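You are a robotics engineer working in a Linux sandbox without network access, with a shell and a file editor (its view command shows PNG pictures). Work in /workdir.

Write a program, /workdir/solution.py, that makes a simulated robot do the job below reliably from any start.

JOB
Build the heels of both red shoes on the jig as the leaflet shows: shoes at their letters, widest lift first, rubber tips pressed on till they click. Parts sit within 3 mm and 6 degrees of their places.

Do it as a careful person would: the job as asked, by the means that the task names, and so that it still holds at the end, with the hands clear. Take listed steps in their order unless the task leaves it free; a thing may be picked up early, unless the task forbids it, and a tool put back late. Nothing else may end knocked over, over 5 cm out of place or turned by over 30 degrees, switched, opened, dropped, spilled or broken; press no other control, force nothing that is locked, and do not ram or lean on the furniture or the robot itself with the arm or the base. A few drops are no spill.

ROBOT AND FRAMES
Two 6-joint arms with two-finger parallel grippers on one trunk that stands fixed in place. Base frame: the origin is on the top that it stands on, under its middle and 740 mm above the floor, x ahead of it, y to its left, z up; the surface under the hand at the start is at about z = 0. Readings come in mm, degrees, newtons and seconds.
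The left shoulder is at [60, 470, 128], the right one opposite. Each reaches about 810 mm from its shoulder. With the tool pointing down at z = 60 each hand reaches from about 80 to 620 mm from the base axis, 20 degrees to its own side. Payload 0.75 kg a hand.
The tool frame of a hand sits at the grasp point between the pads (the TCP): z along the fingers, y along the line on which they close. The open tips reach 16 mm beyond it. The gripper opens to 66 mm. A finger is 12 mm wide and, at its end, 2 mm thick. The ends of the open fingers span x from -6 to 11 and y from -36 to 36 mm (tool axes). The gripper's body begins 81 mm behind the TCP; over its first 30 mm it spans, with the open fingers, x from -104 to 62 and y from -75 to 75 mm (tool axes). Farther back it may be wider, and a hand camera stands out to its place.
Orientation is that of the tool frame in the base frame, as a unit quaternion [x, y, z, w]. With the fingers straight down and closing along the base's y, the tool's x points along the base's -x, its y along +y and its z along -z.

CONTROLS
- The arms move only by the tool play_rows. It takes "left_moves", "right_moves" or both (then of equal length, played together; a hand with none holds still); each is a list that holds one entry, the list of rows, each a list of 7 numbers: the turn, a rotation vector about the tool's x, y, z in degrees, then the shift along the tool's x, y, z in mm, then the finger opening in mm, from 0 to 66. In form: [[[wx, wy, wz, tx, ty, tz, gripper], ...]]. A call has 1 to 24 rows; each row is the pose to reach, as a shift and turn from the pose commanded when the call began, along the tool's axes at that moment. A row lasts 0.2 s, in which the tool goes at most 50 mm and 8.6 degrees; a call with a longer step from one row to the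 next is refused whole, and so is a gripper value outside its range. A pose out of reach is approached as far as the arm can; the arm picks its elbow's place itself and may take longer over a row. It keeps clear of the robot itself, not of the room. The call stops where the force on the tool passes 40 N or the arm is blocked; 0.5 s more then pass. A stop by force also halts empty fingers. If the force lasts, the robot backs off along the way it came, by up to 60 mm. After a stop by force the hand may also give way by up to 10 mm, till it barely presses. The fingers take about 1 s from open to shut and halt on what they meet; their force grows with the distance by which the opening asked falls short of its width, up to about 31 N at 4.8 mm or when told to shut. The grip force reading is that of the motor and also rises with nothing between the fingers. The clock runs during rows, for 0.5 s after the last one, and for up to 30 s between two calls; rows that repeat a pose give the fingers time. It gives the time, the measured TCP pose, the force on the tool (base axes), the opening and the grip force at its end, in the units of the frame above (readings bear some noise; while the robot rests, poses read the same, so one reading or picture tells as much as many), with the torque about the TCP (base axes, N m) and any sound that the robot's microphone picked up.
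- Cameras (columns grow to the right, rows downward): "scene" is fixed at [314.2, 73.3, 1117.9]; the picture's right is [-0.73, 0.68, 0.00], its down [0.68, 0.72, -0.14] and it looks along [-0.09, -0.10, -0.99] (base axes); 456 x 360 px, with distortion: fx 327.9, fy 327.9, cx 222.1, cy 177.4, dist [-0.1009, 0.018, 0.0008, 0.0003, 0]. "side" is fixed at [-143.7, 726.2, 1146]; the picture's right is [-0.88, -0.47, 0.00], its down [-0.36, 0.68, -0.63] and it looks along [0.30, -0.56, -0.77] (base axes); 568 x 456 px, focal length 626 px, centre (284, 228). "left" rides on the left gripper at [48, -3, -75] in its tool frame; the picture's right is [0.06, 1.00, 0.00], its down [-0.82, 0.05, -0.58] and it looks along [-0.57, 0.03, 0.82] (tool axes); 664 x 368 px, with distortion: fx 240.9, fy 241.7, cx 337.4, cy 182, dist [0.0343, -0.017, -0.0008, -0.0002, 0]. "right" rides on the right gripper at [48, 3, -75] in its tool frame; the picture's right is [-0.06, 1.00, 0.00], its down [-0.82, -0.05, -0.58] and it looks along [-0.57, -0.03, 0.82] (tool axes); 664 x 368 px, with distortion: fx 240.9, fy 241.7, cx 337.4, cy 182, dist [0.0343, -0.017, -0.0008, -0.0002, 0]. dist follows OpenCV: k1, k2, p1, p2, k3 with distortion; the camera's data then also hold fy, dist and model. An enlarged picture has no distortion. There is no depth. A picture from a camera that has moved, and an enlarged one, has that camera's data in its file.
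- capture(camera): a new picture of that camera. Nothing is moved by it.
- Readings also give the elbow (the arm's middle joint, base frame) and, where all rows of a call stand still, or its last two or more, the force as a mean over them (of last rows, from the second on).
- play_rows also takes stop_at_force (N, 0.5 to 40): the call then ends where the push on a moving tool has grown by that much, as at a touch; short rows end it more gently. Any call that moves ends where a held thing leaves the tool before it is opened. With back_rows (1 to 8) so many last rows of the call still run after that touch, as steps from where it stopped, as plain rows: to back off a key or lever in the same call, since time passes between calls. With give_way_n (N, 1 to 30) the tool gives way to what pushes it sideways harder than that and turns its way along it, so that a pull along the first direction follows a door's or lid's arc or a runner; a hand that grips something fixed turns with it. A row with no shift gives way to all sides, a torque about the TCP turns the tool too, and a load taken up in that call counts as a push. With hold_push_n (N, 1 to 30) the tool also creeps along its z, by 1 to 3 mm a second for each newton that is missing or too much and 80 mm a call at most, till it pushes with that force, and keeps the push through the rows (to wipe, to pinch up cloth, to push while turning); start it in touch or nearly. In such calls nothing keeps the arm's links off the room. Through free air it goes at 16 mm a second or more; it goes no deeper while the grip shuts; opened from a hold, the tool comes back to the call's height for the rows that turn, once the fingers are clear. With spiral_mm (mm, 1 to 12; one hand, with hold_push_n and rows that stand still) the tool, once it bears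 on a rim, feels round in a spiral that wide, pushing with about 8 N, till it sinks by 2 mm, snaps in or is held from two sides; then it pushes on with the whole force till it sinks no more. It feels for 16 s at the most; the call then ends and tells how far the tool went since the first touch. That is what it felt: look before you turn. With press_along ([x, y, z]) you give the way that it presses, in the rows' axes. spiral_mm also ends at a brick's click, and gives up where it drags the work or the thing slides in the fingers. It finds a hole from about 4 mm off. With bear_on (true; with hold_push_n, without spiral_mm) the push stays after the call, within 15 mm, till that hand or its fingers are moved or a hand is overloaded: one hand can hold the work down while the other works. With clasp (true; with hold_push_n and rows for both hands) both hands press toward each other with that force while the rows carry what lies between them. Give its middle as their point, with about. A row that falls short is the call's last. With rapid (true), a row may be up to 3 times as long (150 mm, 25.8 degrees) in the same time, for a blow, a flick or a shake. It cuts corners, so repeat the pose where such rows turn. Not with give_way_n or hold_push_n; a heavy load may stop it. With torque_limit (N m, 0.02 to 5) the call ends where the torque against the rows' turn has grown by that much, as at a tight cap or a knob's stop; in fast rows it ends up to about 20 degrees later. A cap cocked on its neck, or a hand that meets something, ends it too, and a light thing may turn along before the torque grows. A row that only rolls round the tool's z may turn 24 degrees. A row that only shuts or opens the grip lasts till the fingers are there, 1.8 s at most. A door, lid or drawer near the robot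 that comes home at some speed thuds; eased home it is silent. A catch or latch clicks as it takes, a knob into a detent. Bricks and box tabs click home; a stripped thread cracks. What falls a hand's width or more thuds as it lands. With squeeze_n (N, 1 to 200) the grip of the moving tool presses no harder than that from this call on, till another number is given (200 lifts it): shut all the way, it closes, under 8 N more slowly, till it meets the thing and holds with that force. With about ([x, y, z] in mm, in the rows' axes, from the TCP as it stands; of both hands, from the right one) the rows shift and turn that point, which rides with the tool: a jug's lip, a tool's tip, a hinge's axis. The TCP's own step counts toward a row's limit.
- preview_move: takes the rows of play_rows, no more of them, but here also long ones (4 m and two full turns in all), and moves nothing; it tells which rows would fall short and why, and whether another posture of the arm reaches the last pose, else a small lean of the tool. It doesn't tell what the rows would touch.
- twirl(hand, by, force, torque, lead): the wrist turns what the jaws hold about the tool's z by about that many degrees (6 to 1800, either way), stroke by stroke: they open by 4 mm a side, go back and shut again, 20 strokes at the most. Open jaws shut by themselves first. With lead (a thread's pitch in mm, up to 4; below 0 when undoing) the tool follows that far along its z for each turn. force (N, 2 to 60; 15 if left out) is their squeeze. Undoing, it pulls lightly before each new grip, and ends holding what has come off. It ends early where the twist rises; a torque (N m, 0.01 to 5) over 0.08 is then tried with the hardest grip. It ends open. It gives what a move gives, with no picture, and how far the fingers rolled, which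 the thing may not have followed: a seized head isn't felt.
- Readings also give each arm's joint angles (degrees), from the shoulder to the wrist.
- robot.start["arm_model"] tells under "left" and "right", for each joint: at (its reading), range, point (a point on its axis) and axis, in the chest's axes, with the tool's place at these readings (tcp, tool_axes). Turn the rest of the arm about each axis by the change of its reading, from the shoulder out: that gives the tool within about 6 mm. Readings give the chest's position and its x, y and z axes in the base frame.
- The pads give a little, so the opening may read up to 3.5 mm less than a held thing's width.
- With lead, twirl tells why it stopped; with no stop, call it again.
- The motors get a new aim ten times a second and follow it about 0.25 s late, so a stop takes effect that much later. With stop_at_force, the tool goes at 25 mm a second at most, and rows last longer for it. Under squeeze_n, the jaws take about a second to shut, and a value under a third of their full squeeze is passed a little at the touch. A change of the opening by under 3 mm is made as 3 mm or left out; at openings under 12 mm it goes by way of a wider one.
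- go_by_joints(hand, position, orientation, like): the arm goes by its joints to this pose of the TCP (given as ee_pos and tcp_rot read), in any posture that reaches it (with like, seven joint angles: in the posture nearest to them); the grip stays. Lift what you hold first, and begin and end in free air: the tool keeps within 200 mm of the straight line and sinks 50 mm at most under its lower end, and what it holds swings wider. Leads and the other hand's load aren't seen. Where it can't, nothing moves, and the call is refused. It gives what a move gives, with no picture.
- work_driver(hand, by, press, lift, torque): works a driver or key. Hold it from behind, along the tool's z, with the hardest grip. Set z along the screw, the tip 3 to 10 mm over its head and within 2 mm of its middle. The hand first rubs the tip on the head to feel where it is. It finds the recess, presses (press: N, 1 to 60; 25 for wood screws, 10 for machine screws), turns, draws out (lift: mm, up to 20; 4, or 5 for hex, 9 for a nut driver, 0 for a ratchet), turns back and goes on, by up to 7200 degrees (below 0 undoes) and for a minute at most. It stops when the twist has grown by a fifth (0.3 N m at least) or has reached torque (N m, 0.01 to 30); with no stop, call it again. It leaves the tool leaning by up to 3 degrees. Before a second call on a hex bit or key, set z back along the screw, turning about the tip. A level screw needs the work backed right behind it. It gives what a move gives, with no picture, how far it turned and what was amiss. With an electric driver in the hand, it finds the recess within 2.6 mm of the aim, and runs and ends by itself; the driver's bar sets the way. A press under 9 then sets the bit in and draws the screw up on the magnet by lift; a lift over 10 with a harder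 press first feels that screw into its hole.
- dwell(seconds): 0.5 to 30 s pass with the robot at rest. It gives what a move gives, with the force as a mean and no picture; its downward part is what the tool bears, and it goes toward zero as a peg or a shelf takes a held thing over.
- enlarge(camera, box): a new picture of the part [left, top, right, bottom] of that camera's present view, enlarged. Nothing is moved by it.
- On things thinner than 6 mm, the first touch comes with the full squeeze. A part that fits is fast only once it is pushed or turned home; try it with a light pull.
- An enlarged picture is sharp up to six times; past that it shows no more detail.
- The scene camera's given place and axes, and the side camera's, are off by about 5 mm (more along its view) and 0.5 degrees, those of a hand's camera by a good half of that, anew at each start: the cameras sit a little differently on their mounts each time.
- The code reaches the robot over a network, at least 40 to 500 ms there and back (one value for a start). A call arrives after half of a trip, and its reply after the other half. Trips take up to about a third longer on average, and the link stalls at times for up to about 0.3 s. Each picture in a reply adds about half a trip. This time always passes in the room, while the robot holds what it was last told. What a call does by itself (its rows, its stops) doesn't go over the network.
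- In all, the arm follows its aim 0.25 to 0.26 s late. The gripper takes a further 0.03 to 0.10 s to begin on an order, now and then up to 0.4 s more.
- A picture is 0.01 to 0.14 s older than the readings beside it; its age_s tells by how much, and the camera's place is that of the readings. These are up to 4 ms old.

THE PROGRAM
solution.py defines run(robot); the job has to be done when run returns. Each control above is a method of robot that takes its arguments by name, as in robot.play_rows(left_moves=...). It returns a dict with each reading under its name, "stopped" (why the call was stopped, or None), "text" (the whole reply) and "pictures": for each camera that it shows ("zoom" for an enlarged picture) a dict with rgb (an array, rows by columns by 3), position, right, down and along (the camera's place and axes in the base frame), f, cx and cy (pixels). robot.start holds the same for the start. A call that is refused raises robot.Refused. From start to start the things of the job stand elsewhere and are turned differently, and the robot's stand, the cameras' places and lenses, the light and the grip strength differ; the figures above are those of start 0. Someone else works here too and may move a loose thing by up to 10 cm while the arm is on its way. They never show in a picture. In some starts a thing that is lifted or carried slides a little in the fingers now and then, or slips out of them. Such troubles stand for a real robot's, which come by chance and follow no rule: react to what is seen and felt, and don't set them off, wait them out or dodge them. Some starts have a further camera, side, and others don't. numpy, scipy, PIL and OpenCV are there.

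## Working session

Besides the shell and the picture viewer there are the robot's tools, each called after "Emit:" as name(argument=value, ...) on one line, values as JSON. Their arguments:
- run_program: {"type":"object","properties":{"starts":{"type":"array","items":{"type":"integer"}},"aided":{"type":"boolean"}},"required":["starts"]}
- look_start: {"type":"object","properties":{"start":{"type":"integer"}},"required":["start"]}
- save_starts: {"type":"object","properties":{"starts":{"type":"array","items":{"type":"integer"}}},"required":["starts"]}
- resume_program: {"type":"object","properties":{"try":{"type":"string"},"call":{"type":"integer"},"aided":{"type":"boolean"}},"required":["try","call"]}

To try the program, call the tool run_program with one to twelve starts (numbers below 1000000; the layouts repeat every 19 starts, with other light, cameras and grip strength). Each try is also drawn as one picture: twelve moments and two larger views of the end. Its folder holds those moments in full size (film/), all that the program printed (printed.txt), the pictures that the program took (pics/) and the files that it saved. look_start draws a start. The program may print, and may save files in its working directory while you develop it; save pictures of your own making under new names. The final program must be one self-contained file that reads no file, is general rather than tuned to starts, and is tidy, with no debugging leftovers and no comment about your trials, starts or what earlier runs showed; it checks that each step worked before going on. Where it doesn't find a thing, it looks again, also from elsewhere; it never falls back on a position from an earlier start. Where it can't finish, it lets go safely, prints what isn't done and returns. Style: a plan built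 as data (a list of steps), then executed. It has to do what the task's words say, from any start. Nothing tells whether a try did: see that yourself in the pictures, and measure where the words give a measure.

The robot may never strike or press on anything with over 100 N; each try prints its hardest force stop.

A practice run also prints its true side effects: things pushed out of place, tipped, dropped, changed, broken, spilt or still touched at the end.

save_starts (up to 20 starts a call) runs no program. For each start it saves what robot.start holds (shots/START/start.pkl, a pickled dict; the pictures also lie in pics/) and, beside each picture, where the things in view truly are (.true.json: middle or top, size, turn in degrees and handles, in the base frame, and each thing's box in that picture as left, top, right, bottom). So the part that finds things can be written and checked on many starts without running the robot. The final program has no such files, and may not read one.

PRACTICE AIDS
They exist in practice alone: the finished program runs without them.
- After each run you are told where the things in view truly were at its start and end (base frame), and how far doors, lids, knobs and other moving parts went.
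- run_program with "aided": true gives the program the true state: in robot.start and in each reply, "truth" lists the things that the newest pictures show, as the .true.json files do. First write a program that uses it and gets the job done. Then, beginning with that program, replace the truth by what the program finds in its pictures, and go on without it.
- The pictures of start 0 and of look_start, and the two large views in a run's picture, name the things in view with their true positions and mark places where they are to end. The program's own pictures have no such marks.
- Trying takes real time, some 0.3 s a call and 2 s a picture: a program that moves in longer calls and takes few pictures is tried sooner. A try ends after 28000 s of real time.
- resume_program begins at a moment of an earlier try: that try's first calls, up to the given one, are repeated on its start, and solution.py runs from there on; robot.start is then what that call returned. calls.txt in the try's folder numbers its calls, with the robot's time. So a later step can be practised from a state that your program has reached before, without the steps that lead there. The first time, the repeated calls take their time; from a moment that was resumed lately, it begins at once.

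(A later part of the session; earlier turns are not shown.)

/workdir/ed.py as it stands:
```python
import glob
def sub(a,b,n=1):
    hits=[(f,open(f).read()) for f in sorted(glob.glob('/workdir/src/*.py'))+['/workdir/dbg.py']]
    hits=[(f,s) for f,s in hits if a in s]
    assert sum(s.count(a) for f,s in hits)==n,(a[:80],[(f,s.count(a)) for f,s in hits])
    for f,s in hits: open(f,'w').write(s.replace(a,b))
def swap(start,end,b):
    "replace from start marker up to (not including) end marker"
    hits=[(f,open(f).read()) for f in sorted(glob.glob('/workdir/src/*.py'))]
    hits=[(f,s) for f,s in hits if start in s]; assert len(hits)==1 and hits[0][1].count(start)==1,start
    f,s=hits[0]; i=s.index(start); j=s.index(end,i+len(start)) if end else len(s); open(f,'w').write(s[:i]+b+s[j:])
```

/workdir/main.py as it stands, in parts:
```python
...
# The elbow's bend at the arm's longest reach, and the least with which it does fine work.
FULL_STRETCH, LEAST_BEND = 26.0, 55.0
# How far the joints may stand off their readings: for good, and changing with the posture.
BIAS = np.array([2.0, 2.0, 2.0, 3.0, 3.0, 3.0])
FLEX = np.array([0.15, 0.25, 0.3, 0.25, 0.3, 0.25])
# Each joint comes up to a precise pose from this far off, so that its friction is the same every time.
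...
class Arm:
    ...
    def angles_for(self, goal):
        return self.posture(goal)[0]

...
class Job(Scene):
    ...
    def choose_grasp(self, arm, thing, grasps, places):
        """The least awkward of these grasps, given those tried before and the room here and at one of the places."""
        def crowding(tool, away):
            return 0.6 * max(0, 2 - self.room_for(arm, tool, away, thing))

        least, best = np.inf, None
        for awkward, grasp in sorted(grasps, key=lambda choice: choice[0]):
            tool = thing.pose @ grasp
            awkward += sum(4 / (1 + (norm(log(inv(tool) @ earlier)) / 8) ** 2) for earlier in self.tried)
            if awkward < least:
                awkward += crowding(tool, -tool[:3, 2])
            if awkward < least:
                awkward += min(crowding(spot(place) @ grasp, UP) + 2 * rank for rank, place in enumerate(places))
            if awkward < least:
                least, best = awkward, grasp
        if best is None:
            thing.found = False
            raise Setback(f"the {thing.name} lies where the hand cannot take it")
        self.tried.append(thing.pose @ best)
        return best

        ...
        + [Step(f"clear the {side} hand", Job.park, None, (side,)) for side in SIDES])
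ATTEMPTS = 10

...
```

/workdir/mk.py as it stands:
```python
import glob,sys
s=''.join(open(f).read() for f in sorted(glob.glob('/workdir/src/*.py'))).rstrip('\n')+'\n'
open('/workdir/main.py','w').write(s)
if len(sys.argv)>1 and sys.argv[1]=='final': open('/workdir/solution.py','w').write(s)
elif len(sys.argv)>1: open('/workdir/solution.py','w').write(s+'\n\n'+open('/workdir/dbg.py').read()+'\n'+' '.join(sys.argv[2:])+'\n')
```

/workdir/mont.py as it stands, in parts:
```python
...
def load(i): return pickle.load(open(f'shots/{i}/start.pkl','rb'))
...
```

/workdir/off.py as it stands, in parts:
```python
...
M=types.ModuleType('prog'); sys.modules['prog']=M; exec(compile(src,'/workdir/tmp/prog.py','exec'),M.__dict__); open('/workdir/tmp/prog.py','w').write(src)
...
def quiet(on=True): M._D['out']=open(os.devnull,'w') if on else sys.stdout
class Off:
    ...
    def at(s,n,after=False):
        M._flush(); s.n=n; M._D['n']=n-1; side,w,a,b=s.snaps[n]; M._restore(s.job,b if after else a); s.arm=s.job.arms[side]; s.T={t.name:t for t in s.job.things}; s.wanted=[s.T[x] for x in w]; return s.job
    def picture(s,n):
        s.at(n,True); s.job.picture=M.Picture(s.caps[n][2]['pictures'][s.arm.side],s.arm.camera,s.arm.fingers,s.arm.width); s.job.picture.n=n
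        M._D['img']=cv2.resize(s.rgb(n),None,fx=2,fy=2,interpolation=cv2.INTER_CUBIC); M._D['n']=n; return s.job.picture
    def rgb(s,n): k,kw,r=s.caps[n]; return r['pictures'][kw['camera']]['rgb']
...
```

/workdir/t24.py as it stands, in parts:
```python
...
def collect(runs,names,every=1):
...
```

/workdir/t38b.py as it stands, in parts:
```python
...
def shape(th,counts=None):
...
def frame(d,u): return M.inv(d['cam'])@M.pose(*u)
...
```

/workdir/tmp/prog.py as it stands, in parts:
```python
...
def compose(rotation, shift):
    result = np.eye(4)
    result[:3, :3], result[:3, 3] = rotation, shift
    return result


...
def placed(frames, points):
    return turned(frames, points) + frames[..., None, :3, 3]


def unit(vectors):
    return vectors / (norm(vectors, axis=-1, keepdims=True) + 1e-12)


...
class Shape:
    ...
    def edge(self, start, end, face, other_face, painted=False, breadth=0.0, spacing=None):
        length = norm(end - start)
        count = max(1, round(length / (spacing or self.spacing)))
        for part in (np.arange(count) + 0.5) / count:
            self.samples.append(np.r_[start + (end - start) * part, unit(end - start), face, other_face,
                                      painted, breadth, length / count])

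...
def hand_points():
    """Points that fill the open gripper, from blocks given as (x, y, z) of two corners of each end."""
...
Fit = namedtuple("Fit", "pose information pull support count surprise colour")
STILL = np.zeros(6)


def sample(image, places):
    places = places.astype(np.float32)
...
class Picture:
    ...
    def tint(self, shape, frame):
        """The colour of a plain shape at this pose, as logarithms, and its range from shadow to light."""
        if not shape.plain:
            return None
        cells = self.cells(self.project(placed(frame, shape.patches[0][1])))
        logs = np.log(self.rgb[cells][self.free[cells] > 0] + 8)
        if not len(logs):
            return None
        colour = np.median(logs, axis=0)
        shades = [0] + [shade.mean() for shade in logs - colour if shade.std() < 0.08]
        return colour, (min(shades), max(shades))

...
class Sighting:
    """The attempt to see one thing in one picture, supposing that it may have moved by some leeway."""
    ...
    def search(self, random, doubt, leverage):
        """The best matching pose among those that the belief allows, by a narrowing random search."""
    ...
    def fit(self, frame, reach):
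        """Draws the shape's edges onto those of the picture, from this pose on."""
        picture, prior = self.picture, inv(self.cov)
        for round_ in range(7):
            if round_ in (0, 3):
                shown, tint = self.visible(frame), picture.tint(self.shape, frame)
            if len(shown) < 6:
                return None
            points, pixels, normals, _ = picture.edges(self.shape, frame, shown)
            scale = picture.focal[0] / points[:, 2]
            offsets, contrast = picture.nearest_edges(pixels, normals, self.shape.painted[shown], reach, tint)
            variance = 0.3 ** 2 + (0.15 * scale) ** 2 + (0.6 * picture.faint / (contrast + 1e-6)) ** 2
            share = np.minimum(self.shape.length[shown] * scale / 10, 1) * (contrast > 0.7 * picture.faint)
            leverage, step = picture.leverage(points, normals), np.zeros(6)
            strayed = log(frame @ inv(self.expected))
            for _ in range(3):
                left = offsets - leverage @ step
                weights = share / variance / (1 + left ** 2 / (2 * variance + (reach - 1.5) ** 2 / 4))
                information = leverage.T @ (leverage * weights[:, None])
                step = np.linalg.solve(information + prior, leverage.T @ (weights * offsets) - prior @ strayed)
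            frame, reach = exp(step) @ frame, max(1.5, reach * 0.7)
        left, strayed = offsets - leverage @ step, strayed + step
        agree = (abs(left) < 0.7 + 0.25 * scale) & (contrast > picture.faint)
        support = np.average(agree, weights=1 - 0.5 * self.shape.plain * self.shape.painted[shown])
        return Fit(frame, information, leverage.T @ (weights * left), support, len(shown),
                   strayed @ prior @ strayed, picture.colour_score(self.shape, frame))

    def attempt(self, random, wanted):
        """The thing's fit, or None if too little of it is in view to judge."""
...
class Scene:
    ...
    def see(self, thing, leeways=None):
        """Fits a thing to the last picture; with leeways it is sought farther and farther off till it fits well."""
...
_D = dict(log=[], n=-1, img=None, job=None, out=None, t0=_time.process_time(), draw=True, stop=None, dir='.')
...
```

```bash
cd /workdir && python - <<'EOF'
from ed import *
sub('''        shades = [0] + [shade.mean() for shade in logs - colour if shade.std() < 0.08]
''','''        even = not shape.painted.any()
        shades = [0] + [shade.mean() for shade in logs - colour if even and shade.std() < 0.08]
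''')
sub('''"""The colour of a plain shape at this pose, as logarithms, and its range from shadow to light."""''','''"""A plain shape's colour at this pose, as logarithms, and, if its top is even, its range of shades."""''')
EOF
cat > t66.py <<'EOF'
import sys,numpy as np,off,cv2
from off import M
O=off.Off('034_start210'); ims=[]
for n in (80,89,90,99,100,105):
    off.quiet(); P=O.picture(n); O.at(n); M._D['img']=cv2.resize(O.rgb(n),None,fx=2,fy=2,interpolation=cv2.INTER_CUBIC); t=O.arm.load; r=[]
    for L in M.SLIDES:
        f=M.Sighting(P,t,O.job.things,L).attempt(np.random.default_rng(0),True); r.append('%.2f'%f.support)
    print(n,r,O.job.see(t,M.SLIDES)); ims.append(M._D['img'][60:440,480:880,::-1].copy()); M._D['img']=None
cv2.imwrite('tmp/a.png',np.vstack([np.hstack(ims[:3]),np.hstack(ims[3:])]))
EOF
timeout 200 python t66.py
```

```text
80 ['0.45', '0.78', '0.77'] True
89 ['0.58', '0.96', '0.96'] True
90 ['0.54', '0.98', '0.98'] True
99 ['0.52', '0.84', '0.88'] True
100 ['0.43', '0.88', '0.92'] True
105 ['0.23', '0.80', '0.72'] True
```

View /workdir/tmp/a.png

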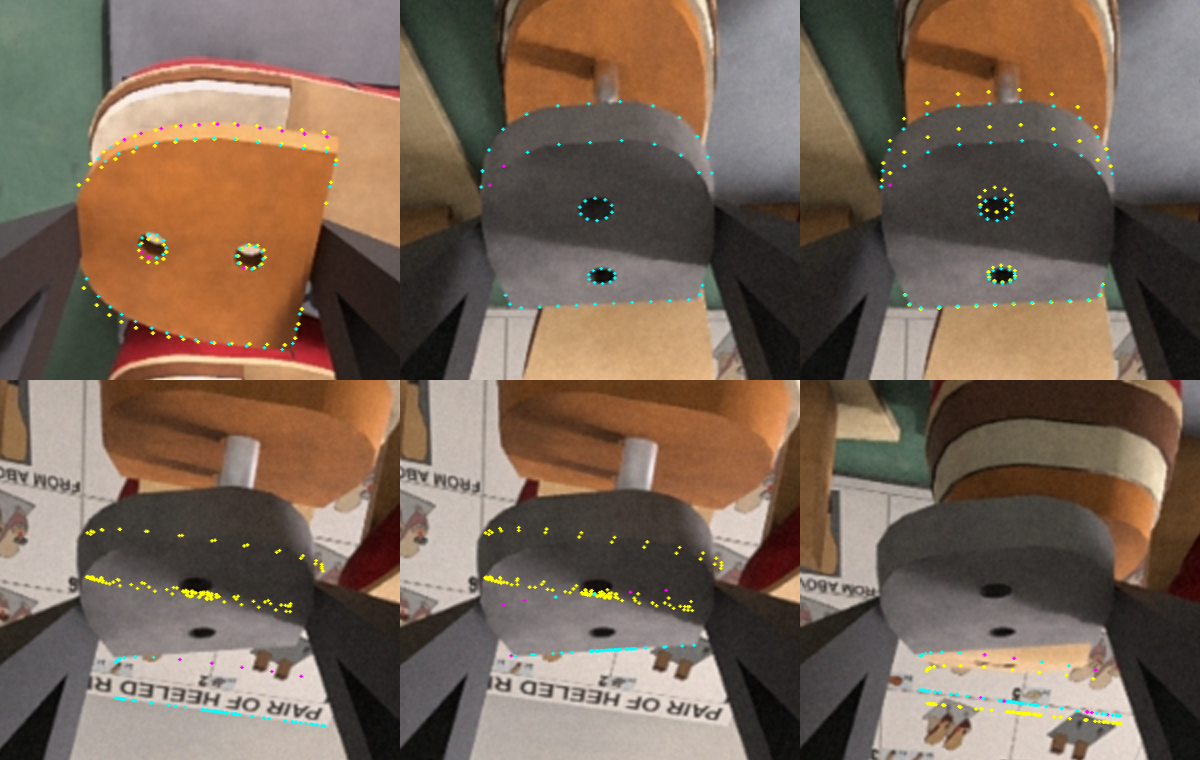

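```bash
cd /workdir && python - <<'EOF'
from ed import *
sub('''        left, strayed = offsets - leverage @ step, strayed + step
''','''        if self.shape.plain and frame[:3, 2] @ unit(frame[:3, 3]) > -EDGE_ON:
            return None
        left, strayed = offsets - leverage @ step, strayed + step
''')
sub('''STILL = np.zeros(6)
''','''STILL = np.zeros(6)
# A flat thing that is seen at a smaller slant than this would fit any straight edge.
EDGE_ON = 0.12
''')
EOF
cat > t67.py <<'EOF'
import numpy as np,off
from off import M
np.set_printoptions(precision=1,suppress=True,linewidth=170)
O=off.Off('034_start210')
for k,kw,r in O.R['log']:
    if 'out of reach' in r['text']:
        t=r['text']; i=t.find('out of reach'); print(t[max(0,i-120):i+200].replace('\n',' ')); print(r['right_ee_pos'],r['right_joint angles'],len(kw['right_moves'][0]))
print(O.job.arms['right'].range)
EOF
timeout 200 python t67.py | cut -c1-330; grep -E "grasp|SETBACK the right arm" runs/034_start210/trace.txt | tail -9 | cut -c1-90
```

```text
ce: 0.2 right_joint angles: [86.5, -30.2, 0.0, 146.3, -18.6, 76.6, 128.6] right_elbow: [54.0, -568.9, 417.1] right hand out of reach, approached as far as the arm can: row 8 (row 8: the arm would meet the robot's body; short by 14.0 mm and 0.0 degrees) right joints allow a turn about the tool's z of: [40.0, 0.0] chest 
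[129.8, -343.2, 99.9] [86.5, -30.2, 0.0, 146.3, -18.6, 76.6, 128.6] 16
ce: 0.1 right_joint angles: [57.5, -41.2, 0.0, 148.7, -2.5, 71.5, -88.1] right_elbow: [-22.0, -599.1, 393.0] right hand out of reach, approached as far as the arm can: row 17 (row 17: the arm would meet the robot's body; short by 15.0 mm and 0.0 degrees) right joints allow a turn about the tool's z of: [260.0, -80.0] c
[140.3, -359.1, 103.2] [57.5, -41.2, 0.0, 148.7, -2.5, 71.5, -88.1] 24
rce: 0.0 right_joint angles: [54.0, -41.4, 0.0, 148.8, -2.3, 72.0, 89.4] right_elbow: [-29.9, -594.0, 393.1] right hand out of reach, approached as far as the arm can: row 8 (row 8: the arm would meet the robot's body; short by 13.0 mm and 0.0 degrees) right joints allow a turn about the tool's z of: [80.0, -260.0] che
[145.4, -365.6, 103.1] [54.0, -41.4, 0.0, 148.8, -2.3, 72.0, 89.4] 16
e: 0.0 right_joint angles: [101.6, -13.4, 0.0, 145.4, -26.3, 77.7, 147.2] right_elbow: [61.9, -482.0, 433.9] right hand out of reach, approached as far as the arm can: row 22 (row 22: the arm would meet the robot's body; short by 5.0 mm and 1.0 degrees) right joints allow a turn about the tool's z of: [10.0, 0.0] chest
[119.3, -329.4, 74.4] [101.6, -13.4, 0.0, 145.4, -26.3, 77.7, 147.2] 24
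[[-175. -104.    2. -175. -105. -175.]
 [ 175.   70.  178.  175.  126.  175.]]
 == grasp [-1.1  0.  17.7] ypr[  0. -35.   0.]
 == grasp [-1.6 -3.1 18.4] ypr[ 90. -20.   0.]
SETBACK the right arm was out of reach call 292
 == grasp [-1.6 -3.1 17.4] ypr[-90.  -0.   0.]
SETBACK the right arm was out of reach call 297
 == grasp [-1.6  3.1 17.4] ypr[90. -0.  0.]
SETBACK the right arm was out of reach call 302
 == grasp [-1.6 -7.9 17.7] ypr[ 90. -35.   0.]
SETBACK the right arm was out of reach call 305
```

```bash
cd /workdir && cat > t68.py <<'EOF'
import glob,pickle,gc,re,numpy as np
mx=[]
for p in '024 025 026 027 028 029 030'.split():
  for d in sorted(glob.glob(f'runs/{p}*')):
    if not glob.glob(d+'/rec.pkl'): continue
    import off
    R=pickle.load(open(d+'/rec.pkl','rb')); m=0
    for k,kw,r in R['log']:
        if k!='play_rows': continue
        s='left' if 'left_moves' in kw else 'right'; q=r[s+'_joint angles']
        if 'out of reach' in r['text']: print(d[5:],s[0],r[s+'_ee_pos'],q[3],q[5],re.search(r'\(row \d+: ([^;]*)',r['text']).group(1)[:40])
        else: m=max(m,q[3])
    mx.append(round(m)); del R; gc.collect()
print(sorted(mx)[::-1][:24],len(mx))
EOF
timeout 500 python t68.py | tail -16 | cut -c1-150
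```

```text
027_start7 l [129.4, 334.0, 96.6] 163.8 73.0 the arm would meet the robot's body
[154, 151, 150, 148, 148, 146, 146, 146, 145, 145, 145, 144, 144, 143, 143, 143, 143, 142, 142, 142, 142, 142, 142, 142] 48
```

```bash
cd /workdir && cat > t69.py <<'EOF'
import pickle,gc,numpy as np,off
from off import M
np.set_printoptions(precision=0,suppress=True,linewidth=170); H=M.hand_points()
def f(r,s):
    P=M.placed(M.compose(M.Rotation.from_quat(r[s+'_tcp_rot']).as_matrix(),r[s+'_ee_pos']),H); d=np.hypot(P[:,0]-60,abs(P[:,1])-470)
    return np.array([np.hypot(d,np.maximum(P[:,2]-z,0)).min() for z in (100,130,170,210,260,400)]+[P[:,0].min()])
ok=[]
for d in ('034_start210','027_start7','027_start3','029_start97','030_start135','030_start140'):
    try: R=pickle.load(open(f'runs/{d}/rec.pkl','rb'))
    except OSError: continue
    for k,kw,r in R['log']:
        if k!='play_rows': continue
        s='left' if 'left_moves' in kw else 'right'
        if 'out of reach' in r['text']: print(f(r,s))
        else: ok.append(f(r,s))
    del R; gc.collect()
print('ok min',np.min(ok,0))
EOF
timeout 300 python t69.py
```

```text
[95. 84. 68. 68. 68. 68. -2.]
[87. 73. 58. 57. 57. 57. 27.]
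[85. 72. 56. 56. 56. 56. 73.]
[ 97.  89.  86.  86.  86.  86. -58.]
[ 55.  52.  41.  37.  34.  32. -55.]
ok min [ 79.  62.  54.  45.  36.  34. -72.]
```

```bash
cd /workdir && python - <<'EOF'
from ed import *
sub('''FULL_STRETCH, LEAST_BEND = 26.0, 55.0
''','''FULL_STRETCH, LEAST_BEND = 26.0, 55.0
# With the elbow bent farther than this, the hand comes close to its own shoulder.
FOLDED = 140.0
''')
sub('''                awkward += crowding(tool, -tool[:3, 2])
''','''                awkward += crowding(tool, -tool[:3, 2]) + max(0, arm.angles_for(tool)[2] - FOLDED) / 2
''')
sub('ATTEMPTS = 10','ATTEMPTS = 12')
EOF
python mk.py dev; awk 'length>120 {print FILENAME": "FNR": "length}' main.py; python -c "import solution"; rm -rf tmp/src_035; cp -r src tmp/src_035; cat > sup.sh <<'EOF'
#!/bin/bash
# sup.sh RUN : weakest accepted fits of wanted things, and the calibration, per start
for f in /workdir/runs/$1*/trace.txt; do echo "$(basename $(dirname $f)) $(grep -E '^    \+ (left|right) (shoe|.* lift|rubber tip)' $f | sed -E 's/^    \+ (.*) n[0-9]+ sup([0-9.]+).*/\2 \1/' | sort | head -3 | tr '\n' ';') $(tail -2 $f | sed -E 's/.*mount \[ *[-0-9.]+ +[-0-9.]+ +[-0-9.]+ +([^]]*)\].*/[\1]/' | tr -s ' ' | tr '\n' ' ')"; done
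EOF
chmod +x sup.sh
```

```text
(no output)
```

Emit:
run_program(starts=[205,210,202,63])

```text
start 205: the program ran to its end; ended at 752 s after 372 calls; force stops 0; side effects: none; picture: runs/035_start205/film.png
truly, at the start (base frame, mm): heeling jig middle [330.0, 25.0, 59.0], turned -90.0 degrees; left red shoe middle [344.0, 232.0, 73.0], turned -5.0 degrees; brown heel lift middle [351.0, 331.0, 20.0], turned -5.0 degrees; cream heel lift middle [266.0, 338.0, 20.0], turned -5.0 degrees; orange heel lift middle [435.0, 324.0, 20.0], turned -5.0 degrees; grey heel lift middle [358.0, 413.0, 20.0], turned -5.0 degrees; right red shoe middle [339.0, -164.0, 73.0], turned 0.0 degrees; brown heel lift middle [422.0, -346.0, 20.0], turned 0.0 degrees; cream heel lift middle [337.0, -346.0, 20.0], turned 0.0 degrees; orange heel lift middle [252.0, -264.0, 20.0], turned 0.0 degrees; grey heel lift middle [337.0, -264.0, 20.0], turned 0.0 degrees; rubber heel tip middle [443.0, 405.0, 20.0], turned -5.0 degrees; rubber heel tip middle [252.0, -346.0, 20.0], turned 0.0 degrees; right heel parts board middle [339.0, -252.0, 51.0], turned -90.0 degrees; leaflet middle [625.0, -33.0, 133.0], turned -90.0 degrees; left heel parts board middle [351.0, 319.0, 51.0], turned -95.0 degrees
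truly, at the end (base frame, mm): heeling jig middle [330.0, 25.0, 59.0], turned -90.0 degrees; left red shoe middle [330.0, 78.0, 89.0], turned 0.0 degrees; brown heel lift middle [245.0, 77.0, 115.0], turned 0.0 degrees; cream heel lift middle [245.0, 77.0, 122.0], turned 0.0 degrees; orange heel lift middle [245.0, 77.0, 129.0], turned 0.0 degrees; grey heel lift middle [245.0, 77.0, 136.0], turned 0.0 degrees; right red shoe middle [330.0, -28.0, 89.0], turned 0.0 degrees; brown heel lift middle [245.0, -27.0, 115.0], turned 0.0 degrees; cream heel lift middle [245.0, -27.0, 122.0], turned 0.0 degrees; orange heel lift middle [245.0, -27.0, 129.0], turned 0.0 degrees; grey heel lift middle [245.0, -27.0, 136.0], turned 0.0 degrees; rubber heel tip middle [245.0, 77.0, 144.0], turned 0.0 degrees; rubber heel tip middle [245.0, -27.0, 144.0], turned 0.0 degrees; left heel parts board middle [351.0, 319.0, 51.0], turned -95.0 degrees; right heel parts board middle [339.0, -251.0, 51.0], turned -90.0 degrees; duster middle [264.0, 555.0, 19.0], its own corners [[333.0, 600.0, 1.0], [312.0, 526.0, 18.0], [174.0, 504.0, 1.0], [177.0, 586.0, 11.0]], 24% lying open
Setback at 'set the right shoe on the jig': the right shoe is not in the fingers
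Setback at 'set the right shoe on the jig': the right shoe has yet to be taken by its waist
Both heels are built.

start 210: the program ran to its end; ended at 639 s after 375 calls; force stops 0; side effects: none; picture: runs/035_start210/film.png
truly, at the start (base frame, mm): heeling jig middle [330.0, 75.0, 59.0], turned -90.0 degrees; left red shoe middle [343.0, 246.0, 73.0], turned -2.0 degrees; brown heel lift middle [345.0, 345.0, 20.0], turned -2.0 degrees; cream heel lift middle [260.0, 349.0, 20.0], turned -2.0 degrees; orange heel lift middle [430.0, 342.0, 20.0], turned -2.0 degrees; grey heel lift middle [349.0, 427.0, 20.0], turned -2.0 degrees; right red shoe middle [327.0, -114.0, 73.0], turned 7.0 degrees; brown heel lift middle [432.0, -283.0, 20.0], turned 7.0 degrees; cream heel lift middle [348.0, -294.0, 20.0], turned 7.0 degrees; orange heel lift middle [253.0, -223.0, 20.0], turned 7.0 degrees; grey heel lift middle [338.0, -212.0, 20.0], turned 7.0 degrees; rubber heel tip middle [434.0, 424.0, 20.0], turned -2.0 degrees; rubber heel tip middle [264.0, -304.0, 20.0], turned 7.0 degrees; right heel parts board middle [338.0, -200.0, 51.0], turned -83.0 degrees; left heel parts board middle [346.0, 333.0, 51.0], turned -92.0 degrees; leaflet middle [614.0, -8.0, 133.0], turned -94.0 degrees
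truly, at the end (base frame, mm): heeling jig middle [330.0, 75.0, 59.0], turned -90.0 degrees; left red shoe middle [330.0, 128.0, 89.0], turned 0.0 degrees; brown heel lift middle [245.0, 127.0, 115.0], turned 0.0 degrees; cream heel lift middle [245.0, 127.0, 122.0], turned 0.0 degrees; orange heel lift middle [245.0, 127.0, 129.0], turned -1.0 degrees; grey heel lift middle [245.0, 127.0, 136.0], turned 0.0 degrees; right red shoe middle [330.0, 22.0, 89.0], turned 0.0 degrees; brown heel lift middle [245.0, 23.0, 115.0], turned 0.0 degrees; cream heel lift middle [245.0, 22.0, 122.0], turned 0.0 degrees; orange heel lift middle [245.0, 23.0, 129.0], turned 0.0 degrees; grey heel lift middle [245.0, 23.0, 136.0], turned 0.0 degrees; rubber heel tip middle [245.0, 127.0, 144.0], turned -1.0 degrees; rubber heel tip middle [245.0, 23.0, 144.0], turned 0.0 degrees; left heel parts board middle [347.0, 333.0, 51.0], turned -92.0 degrees; right heel parts board middle [337.0, -201.0, 51.0], turned -82.0 degrees; duster middle [264.0, 605.0, 19.0], its own corners [[333.0, 650.0, 1.0], [312.0, 576.0, 18.0], [174.0, 554.0, 1.0], [177.0, 636.0, 11.0]], 24% lying open
Setback at 'put the cream lift on the right shoe': the right cream lift did not go on
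Both heels are built.

start 202: the program ran to its end; ended at 620 s after 358 calls; force stops 0; side effects: none; picture: runs/035_start202/film.png
truly, at the start (base frame, mm): heeling jig middle [330.0, 75.0, 59.0], turned -90.0 degrees; left red shoe middle [338.0, 262.0, 73.0], turned 2.0 degrees; brown heel lift middle [334.0, 361.0, 20.0], turned 2.0 degrees; cream heel lift middle [249.0, 359.0, 20.0], turned 2.0 degrees; orange heel lift middle [419.0, 363.0, 20.0], turned 2.0 degrees; grey heel lift middle [332.0, 443.0, 20.0], turned 2.0 degrees; right red shoe middle [336.0, -97.0, 73.0], turned 0.0 degrees; brown heel lift middle [419.0, -278.0, 20.0], turned 0.0 degrees; cream heel lift middle [334.0, -278.0, 20.0], turned 0.0 degrees; orange heel lift middle [249.0, -196.0, 20.0], turned 0.0 degrees; grey heel lift middle [334.0, -196.0, 20.0], turned 0.0 degrees; rubber heel tip middle [417.0, 445.0, 20.0], turned 2.0 degrees; rubber heel tip middle [249.0, -278.0, 20.0], turned 0.0 degrees; right heel parts board middle [336.0, -184.0, 51.0], turned -90.0 degrees; left heel parts board middle [336.0, 349.0, 51.0], turned -88.0 degrees; leaflet middle [632.0, 37.0, 133.0], turned -92.0 degrees
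truly, at the end (base frame, mm): heeling jig middle [330.0, 75.0, 59.0], turned -90.0 degrees; left red shoe middle [330.0, 128.0, 89.0], turned 0.0 degrees; brown heel lift middle [244.0, 127.0, 115.0], turned 1.0 degrees; cream heel lift middle [245.0, 127.0, 122.0], turned 0.0 degrees; orange heel lift middle [244.0, 128.0, 129.0], turned 0.0 degrees; grey heel lift middle [245.0, 128.0, 136.0], turned 0.0 degrees; right red shoe middle [330.0, 23.0, 89.0], turned 0.0 degrees; brown heel lift middle [245.0, 23.0, 115.0], turned 0.0 degrees; cream heel lift middle [245.0, 23.0, 122.0], turned -1.0 degrees; orange heel lift middle [245.0, 23.0, 129.0], turned -1.0 degrees; grey heel lift middle [245.0, 23.0, 136.0], turned 1.0 degrees; rubber heel tip middle [245.0, 127.0, 144.0], turned 0.0 degrees; rubber heel tip middle [245.0, 23.0, 144.0], turned 0.0 degrees; left heel parts board middle [336.0, 349.0, 51.0], turned -88.0 degrees; right heel parts board middle [336.0, -184.0, 51.0], turned -90.0 degrees; duster middle [264.0, 605.0, 19.0], its own corners [[333.0, 650.0, 1.0], [312.0, 576.0, 18.0], [174.0, 554.0, 1.0], [177.0, 636.0, 11.0]], 24% lying open
Both heels are built.

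start 63: the program ran to its end; ended at 653 s after 366 calls; force stops 0; side effects: none; picture: runs/035_start63/film.png
truly, at the start (base frame, mm): heeling jig middle [330.0, 75.0, 59.0], turned -90.0 degrees; left red shoe middle [346.0, 249.0, 73.0], turned -1.0 degrees; brown heel lift middle [346.0, 349.0, 20.0], turned -1.0 degrees; cream heel lift middle [261.0, 350.0, 20.0], turned -1.0 degrees; orange heel lift middle [431.0, 347.0, 20.0], turned -1.0 degrees; grey heel lift middle [347.0, 431.0, 20.0], turned -1.0 degrees; right red shoe middle [336.0, -117.0, 73.0], turned 3.0 degrees; brown heel lift middle [429.0, -294.0, 20.0], turned 3.0 degrees; cream heel lift middle [344.0, -298.0, 20.0], turned 3.0 degrees; orange heel lift middle [255.0, -221.0, 20.0], turned 3.0 degrees; grey heel lift middle [340.0, -216.0, 20.0], turned 3.0 degrees; rubber heel tip middle [432.0, 429.0, 20.0], turned -1.0 degrees; rubber heel tip middle [260.0, -303.0, 20.0], turned 3.0 degrees; right heel parts board middle [341.0, -204.0, 51.0], turned -87.0 degrees; left heel parts board middle [347.0, 336.0, 51.0], turned -91.0 degrees; leaflet middle [629.0, 25.0, 133.0], turned -93.0 degrees
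truly, at the end (base frame, mm): heeling jig middle [330.0, 75.0, 59.0], turned -90.0 degrees; left red shoe middle [330.0, 128.0, 89.0], turned 0.0 degrees; brown heel lift middle [245.0, 127.0, 115.0], turned 0.0 degrees; cream heel lift middle [245.0, 128.0, 122.0], turned 0.0 degrees; orange heel lift middle [245.0, 128.0, 129.0], turned 0.0 degrees; grey heel lift middle [245.0, 128.0, 136.0], turned 0.0 degrees; right red shoe middle [330.0, 22.0, 89.0], turned 0.0 degrees; brown heel lift middle [245.0, 24.0, 115.0], turned 0.0 degrees; cream heel lift middle [245.0, 23.0, 122.0], turned 0.0 degrees; orange heel lift middle [245.0, 23.0, 129.0], turned 0.0 degrees; grey heel lift middle [245.0, 23.0, 136.0], turned 0.0 degrees; rubber heel tip middle [245.0, 127.0, 144.0], turned 0.0 degrees; rubber heel tip middle [245.0, 24.0, 144.0], turned 0.0 degrees; left heel parts board middle [347.0, 336.0, 51.0], turned -91.0 degrees; right heel parts board middle [342.0, -204.0, 51.0], turned -87.0 degrees; duster middle [264.0, 605.0, 19.0], its own corners [[333.0, 650.0, 1.0], [312.0, 576.0, 18.0], [174.0, 554.0, 1.0], [177.0, 636.0, 11.0]], 24% lying open
Both heels are built.
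```

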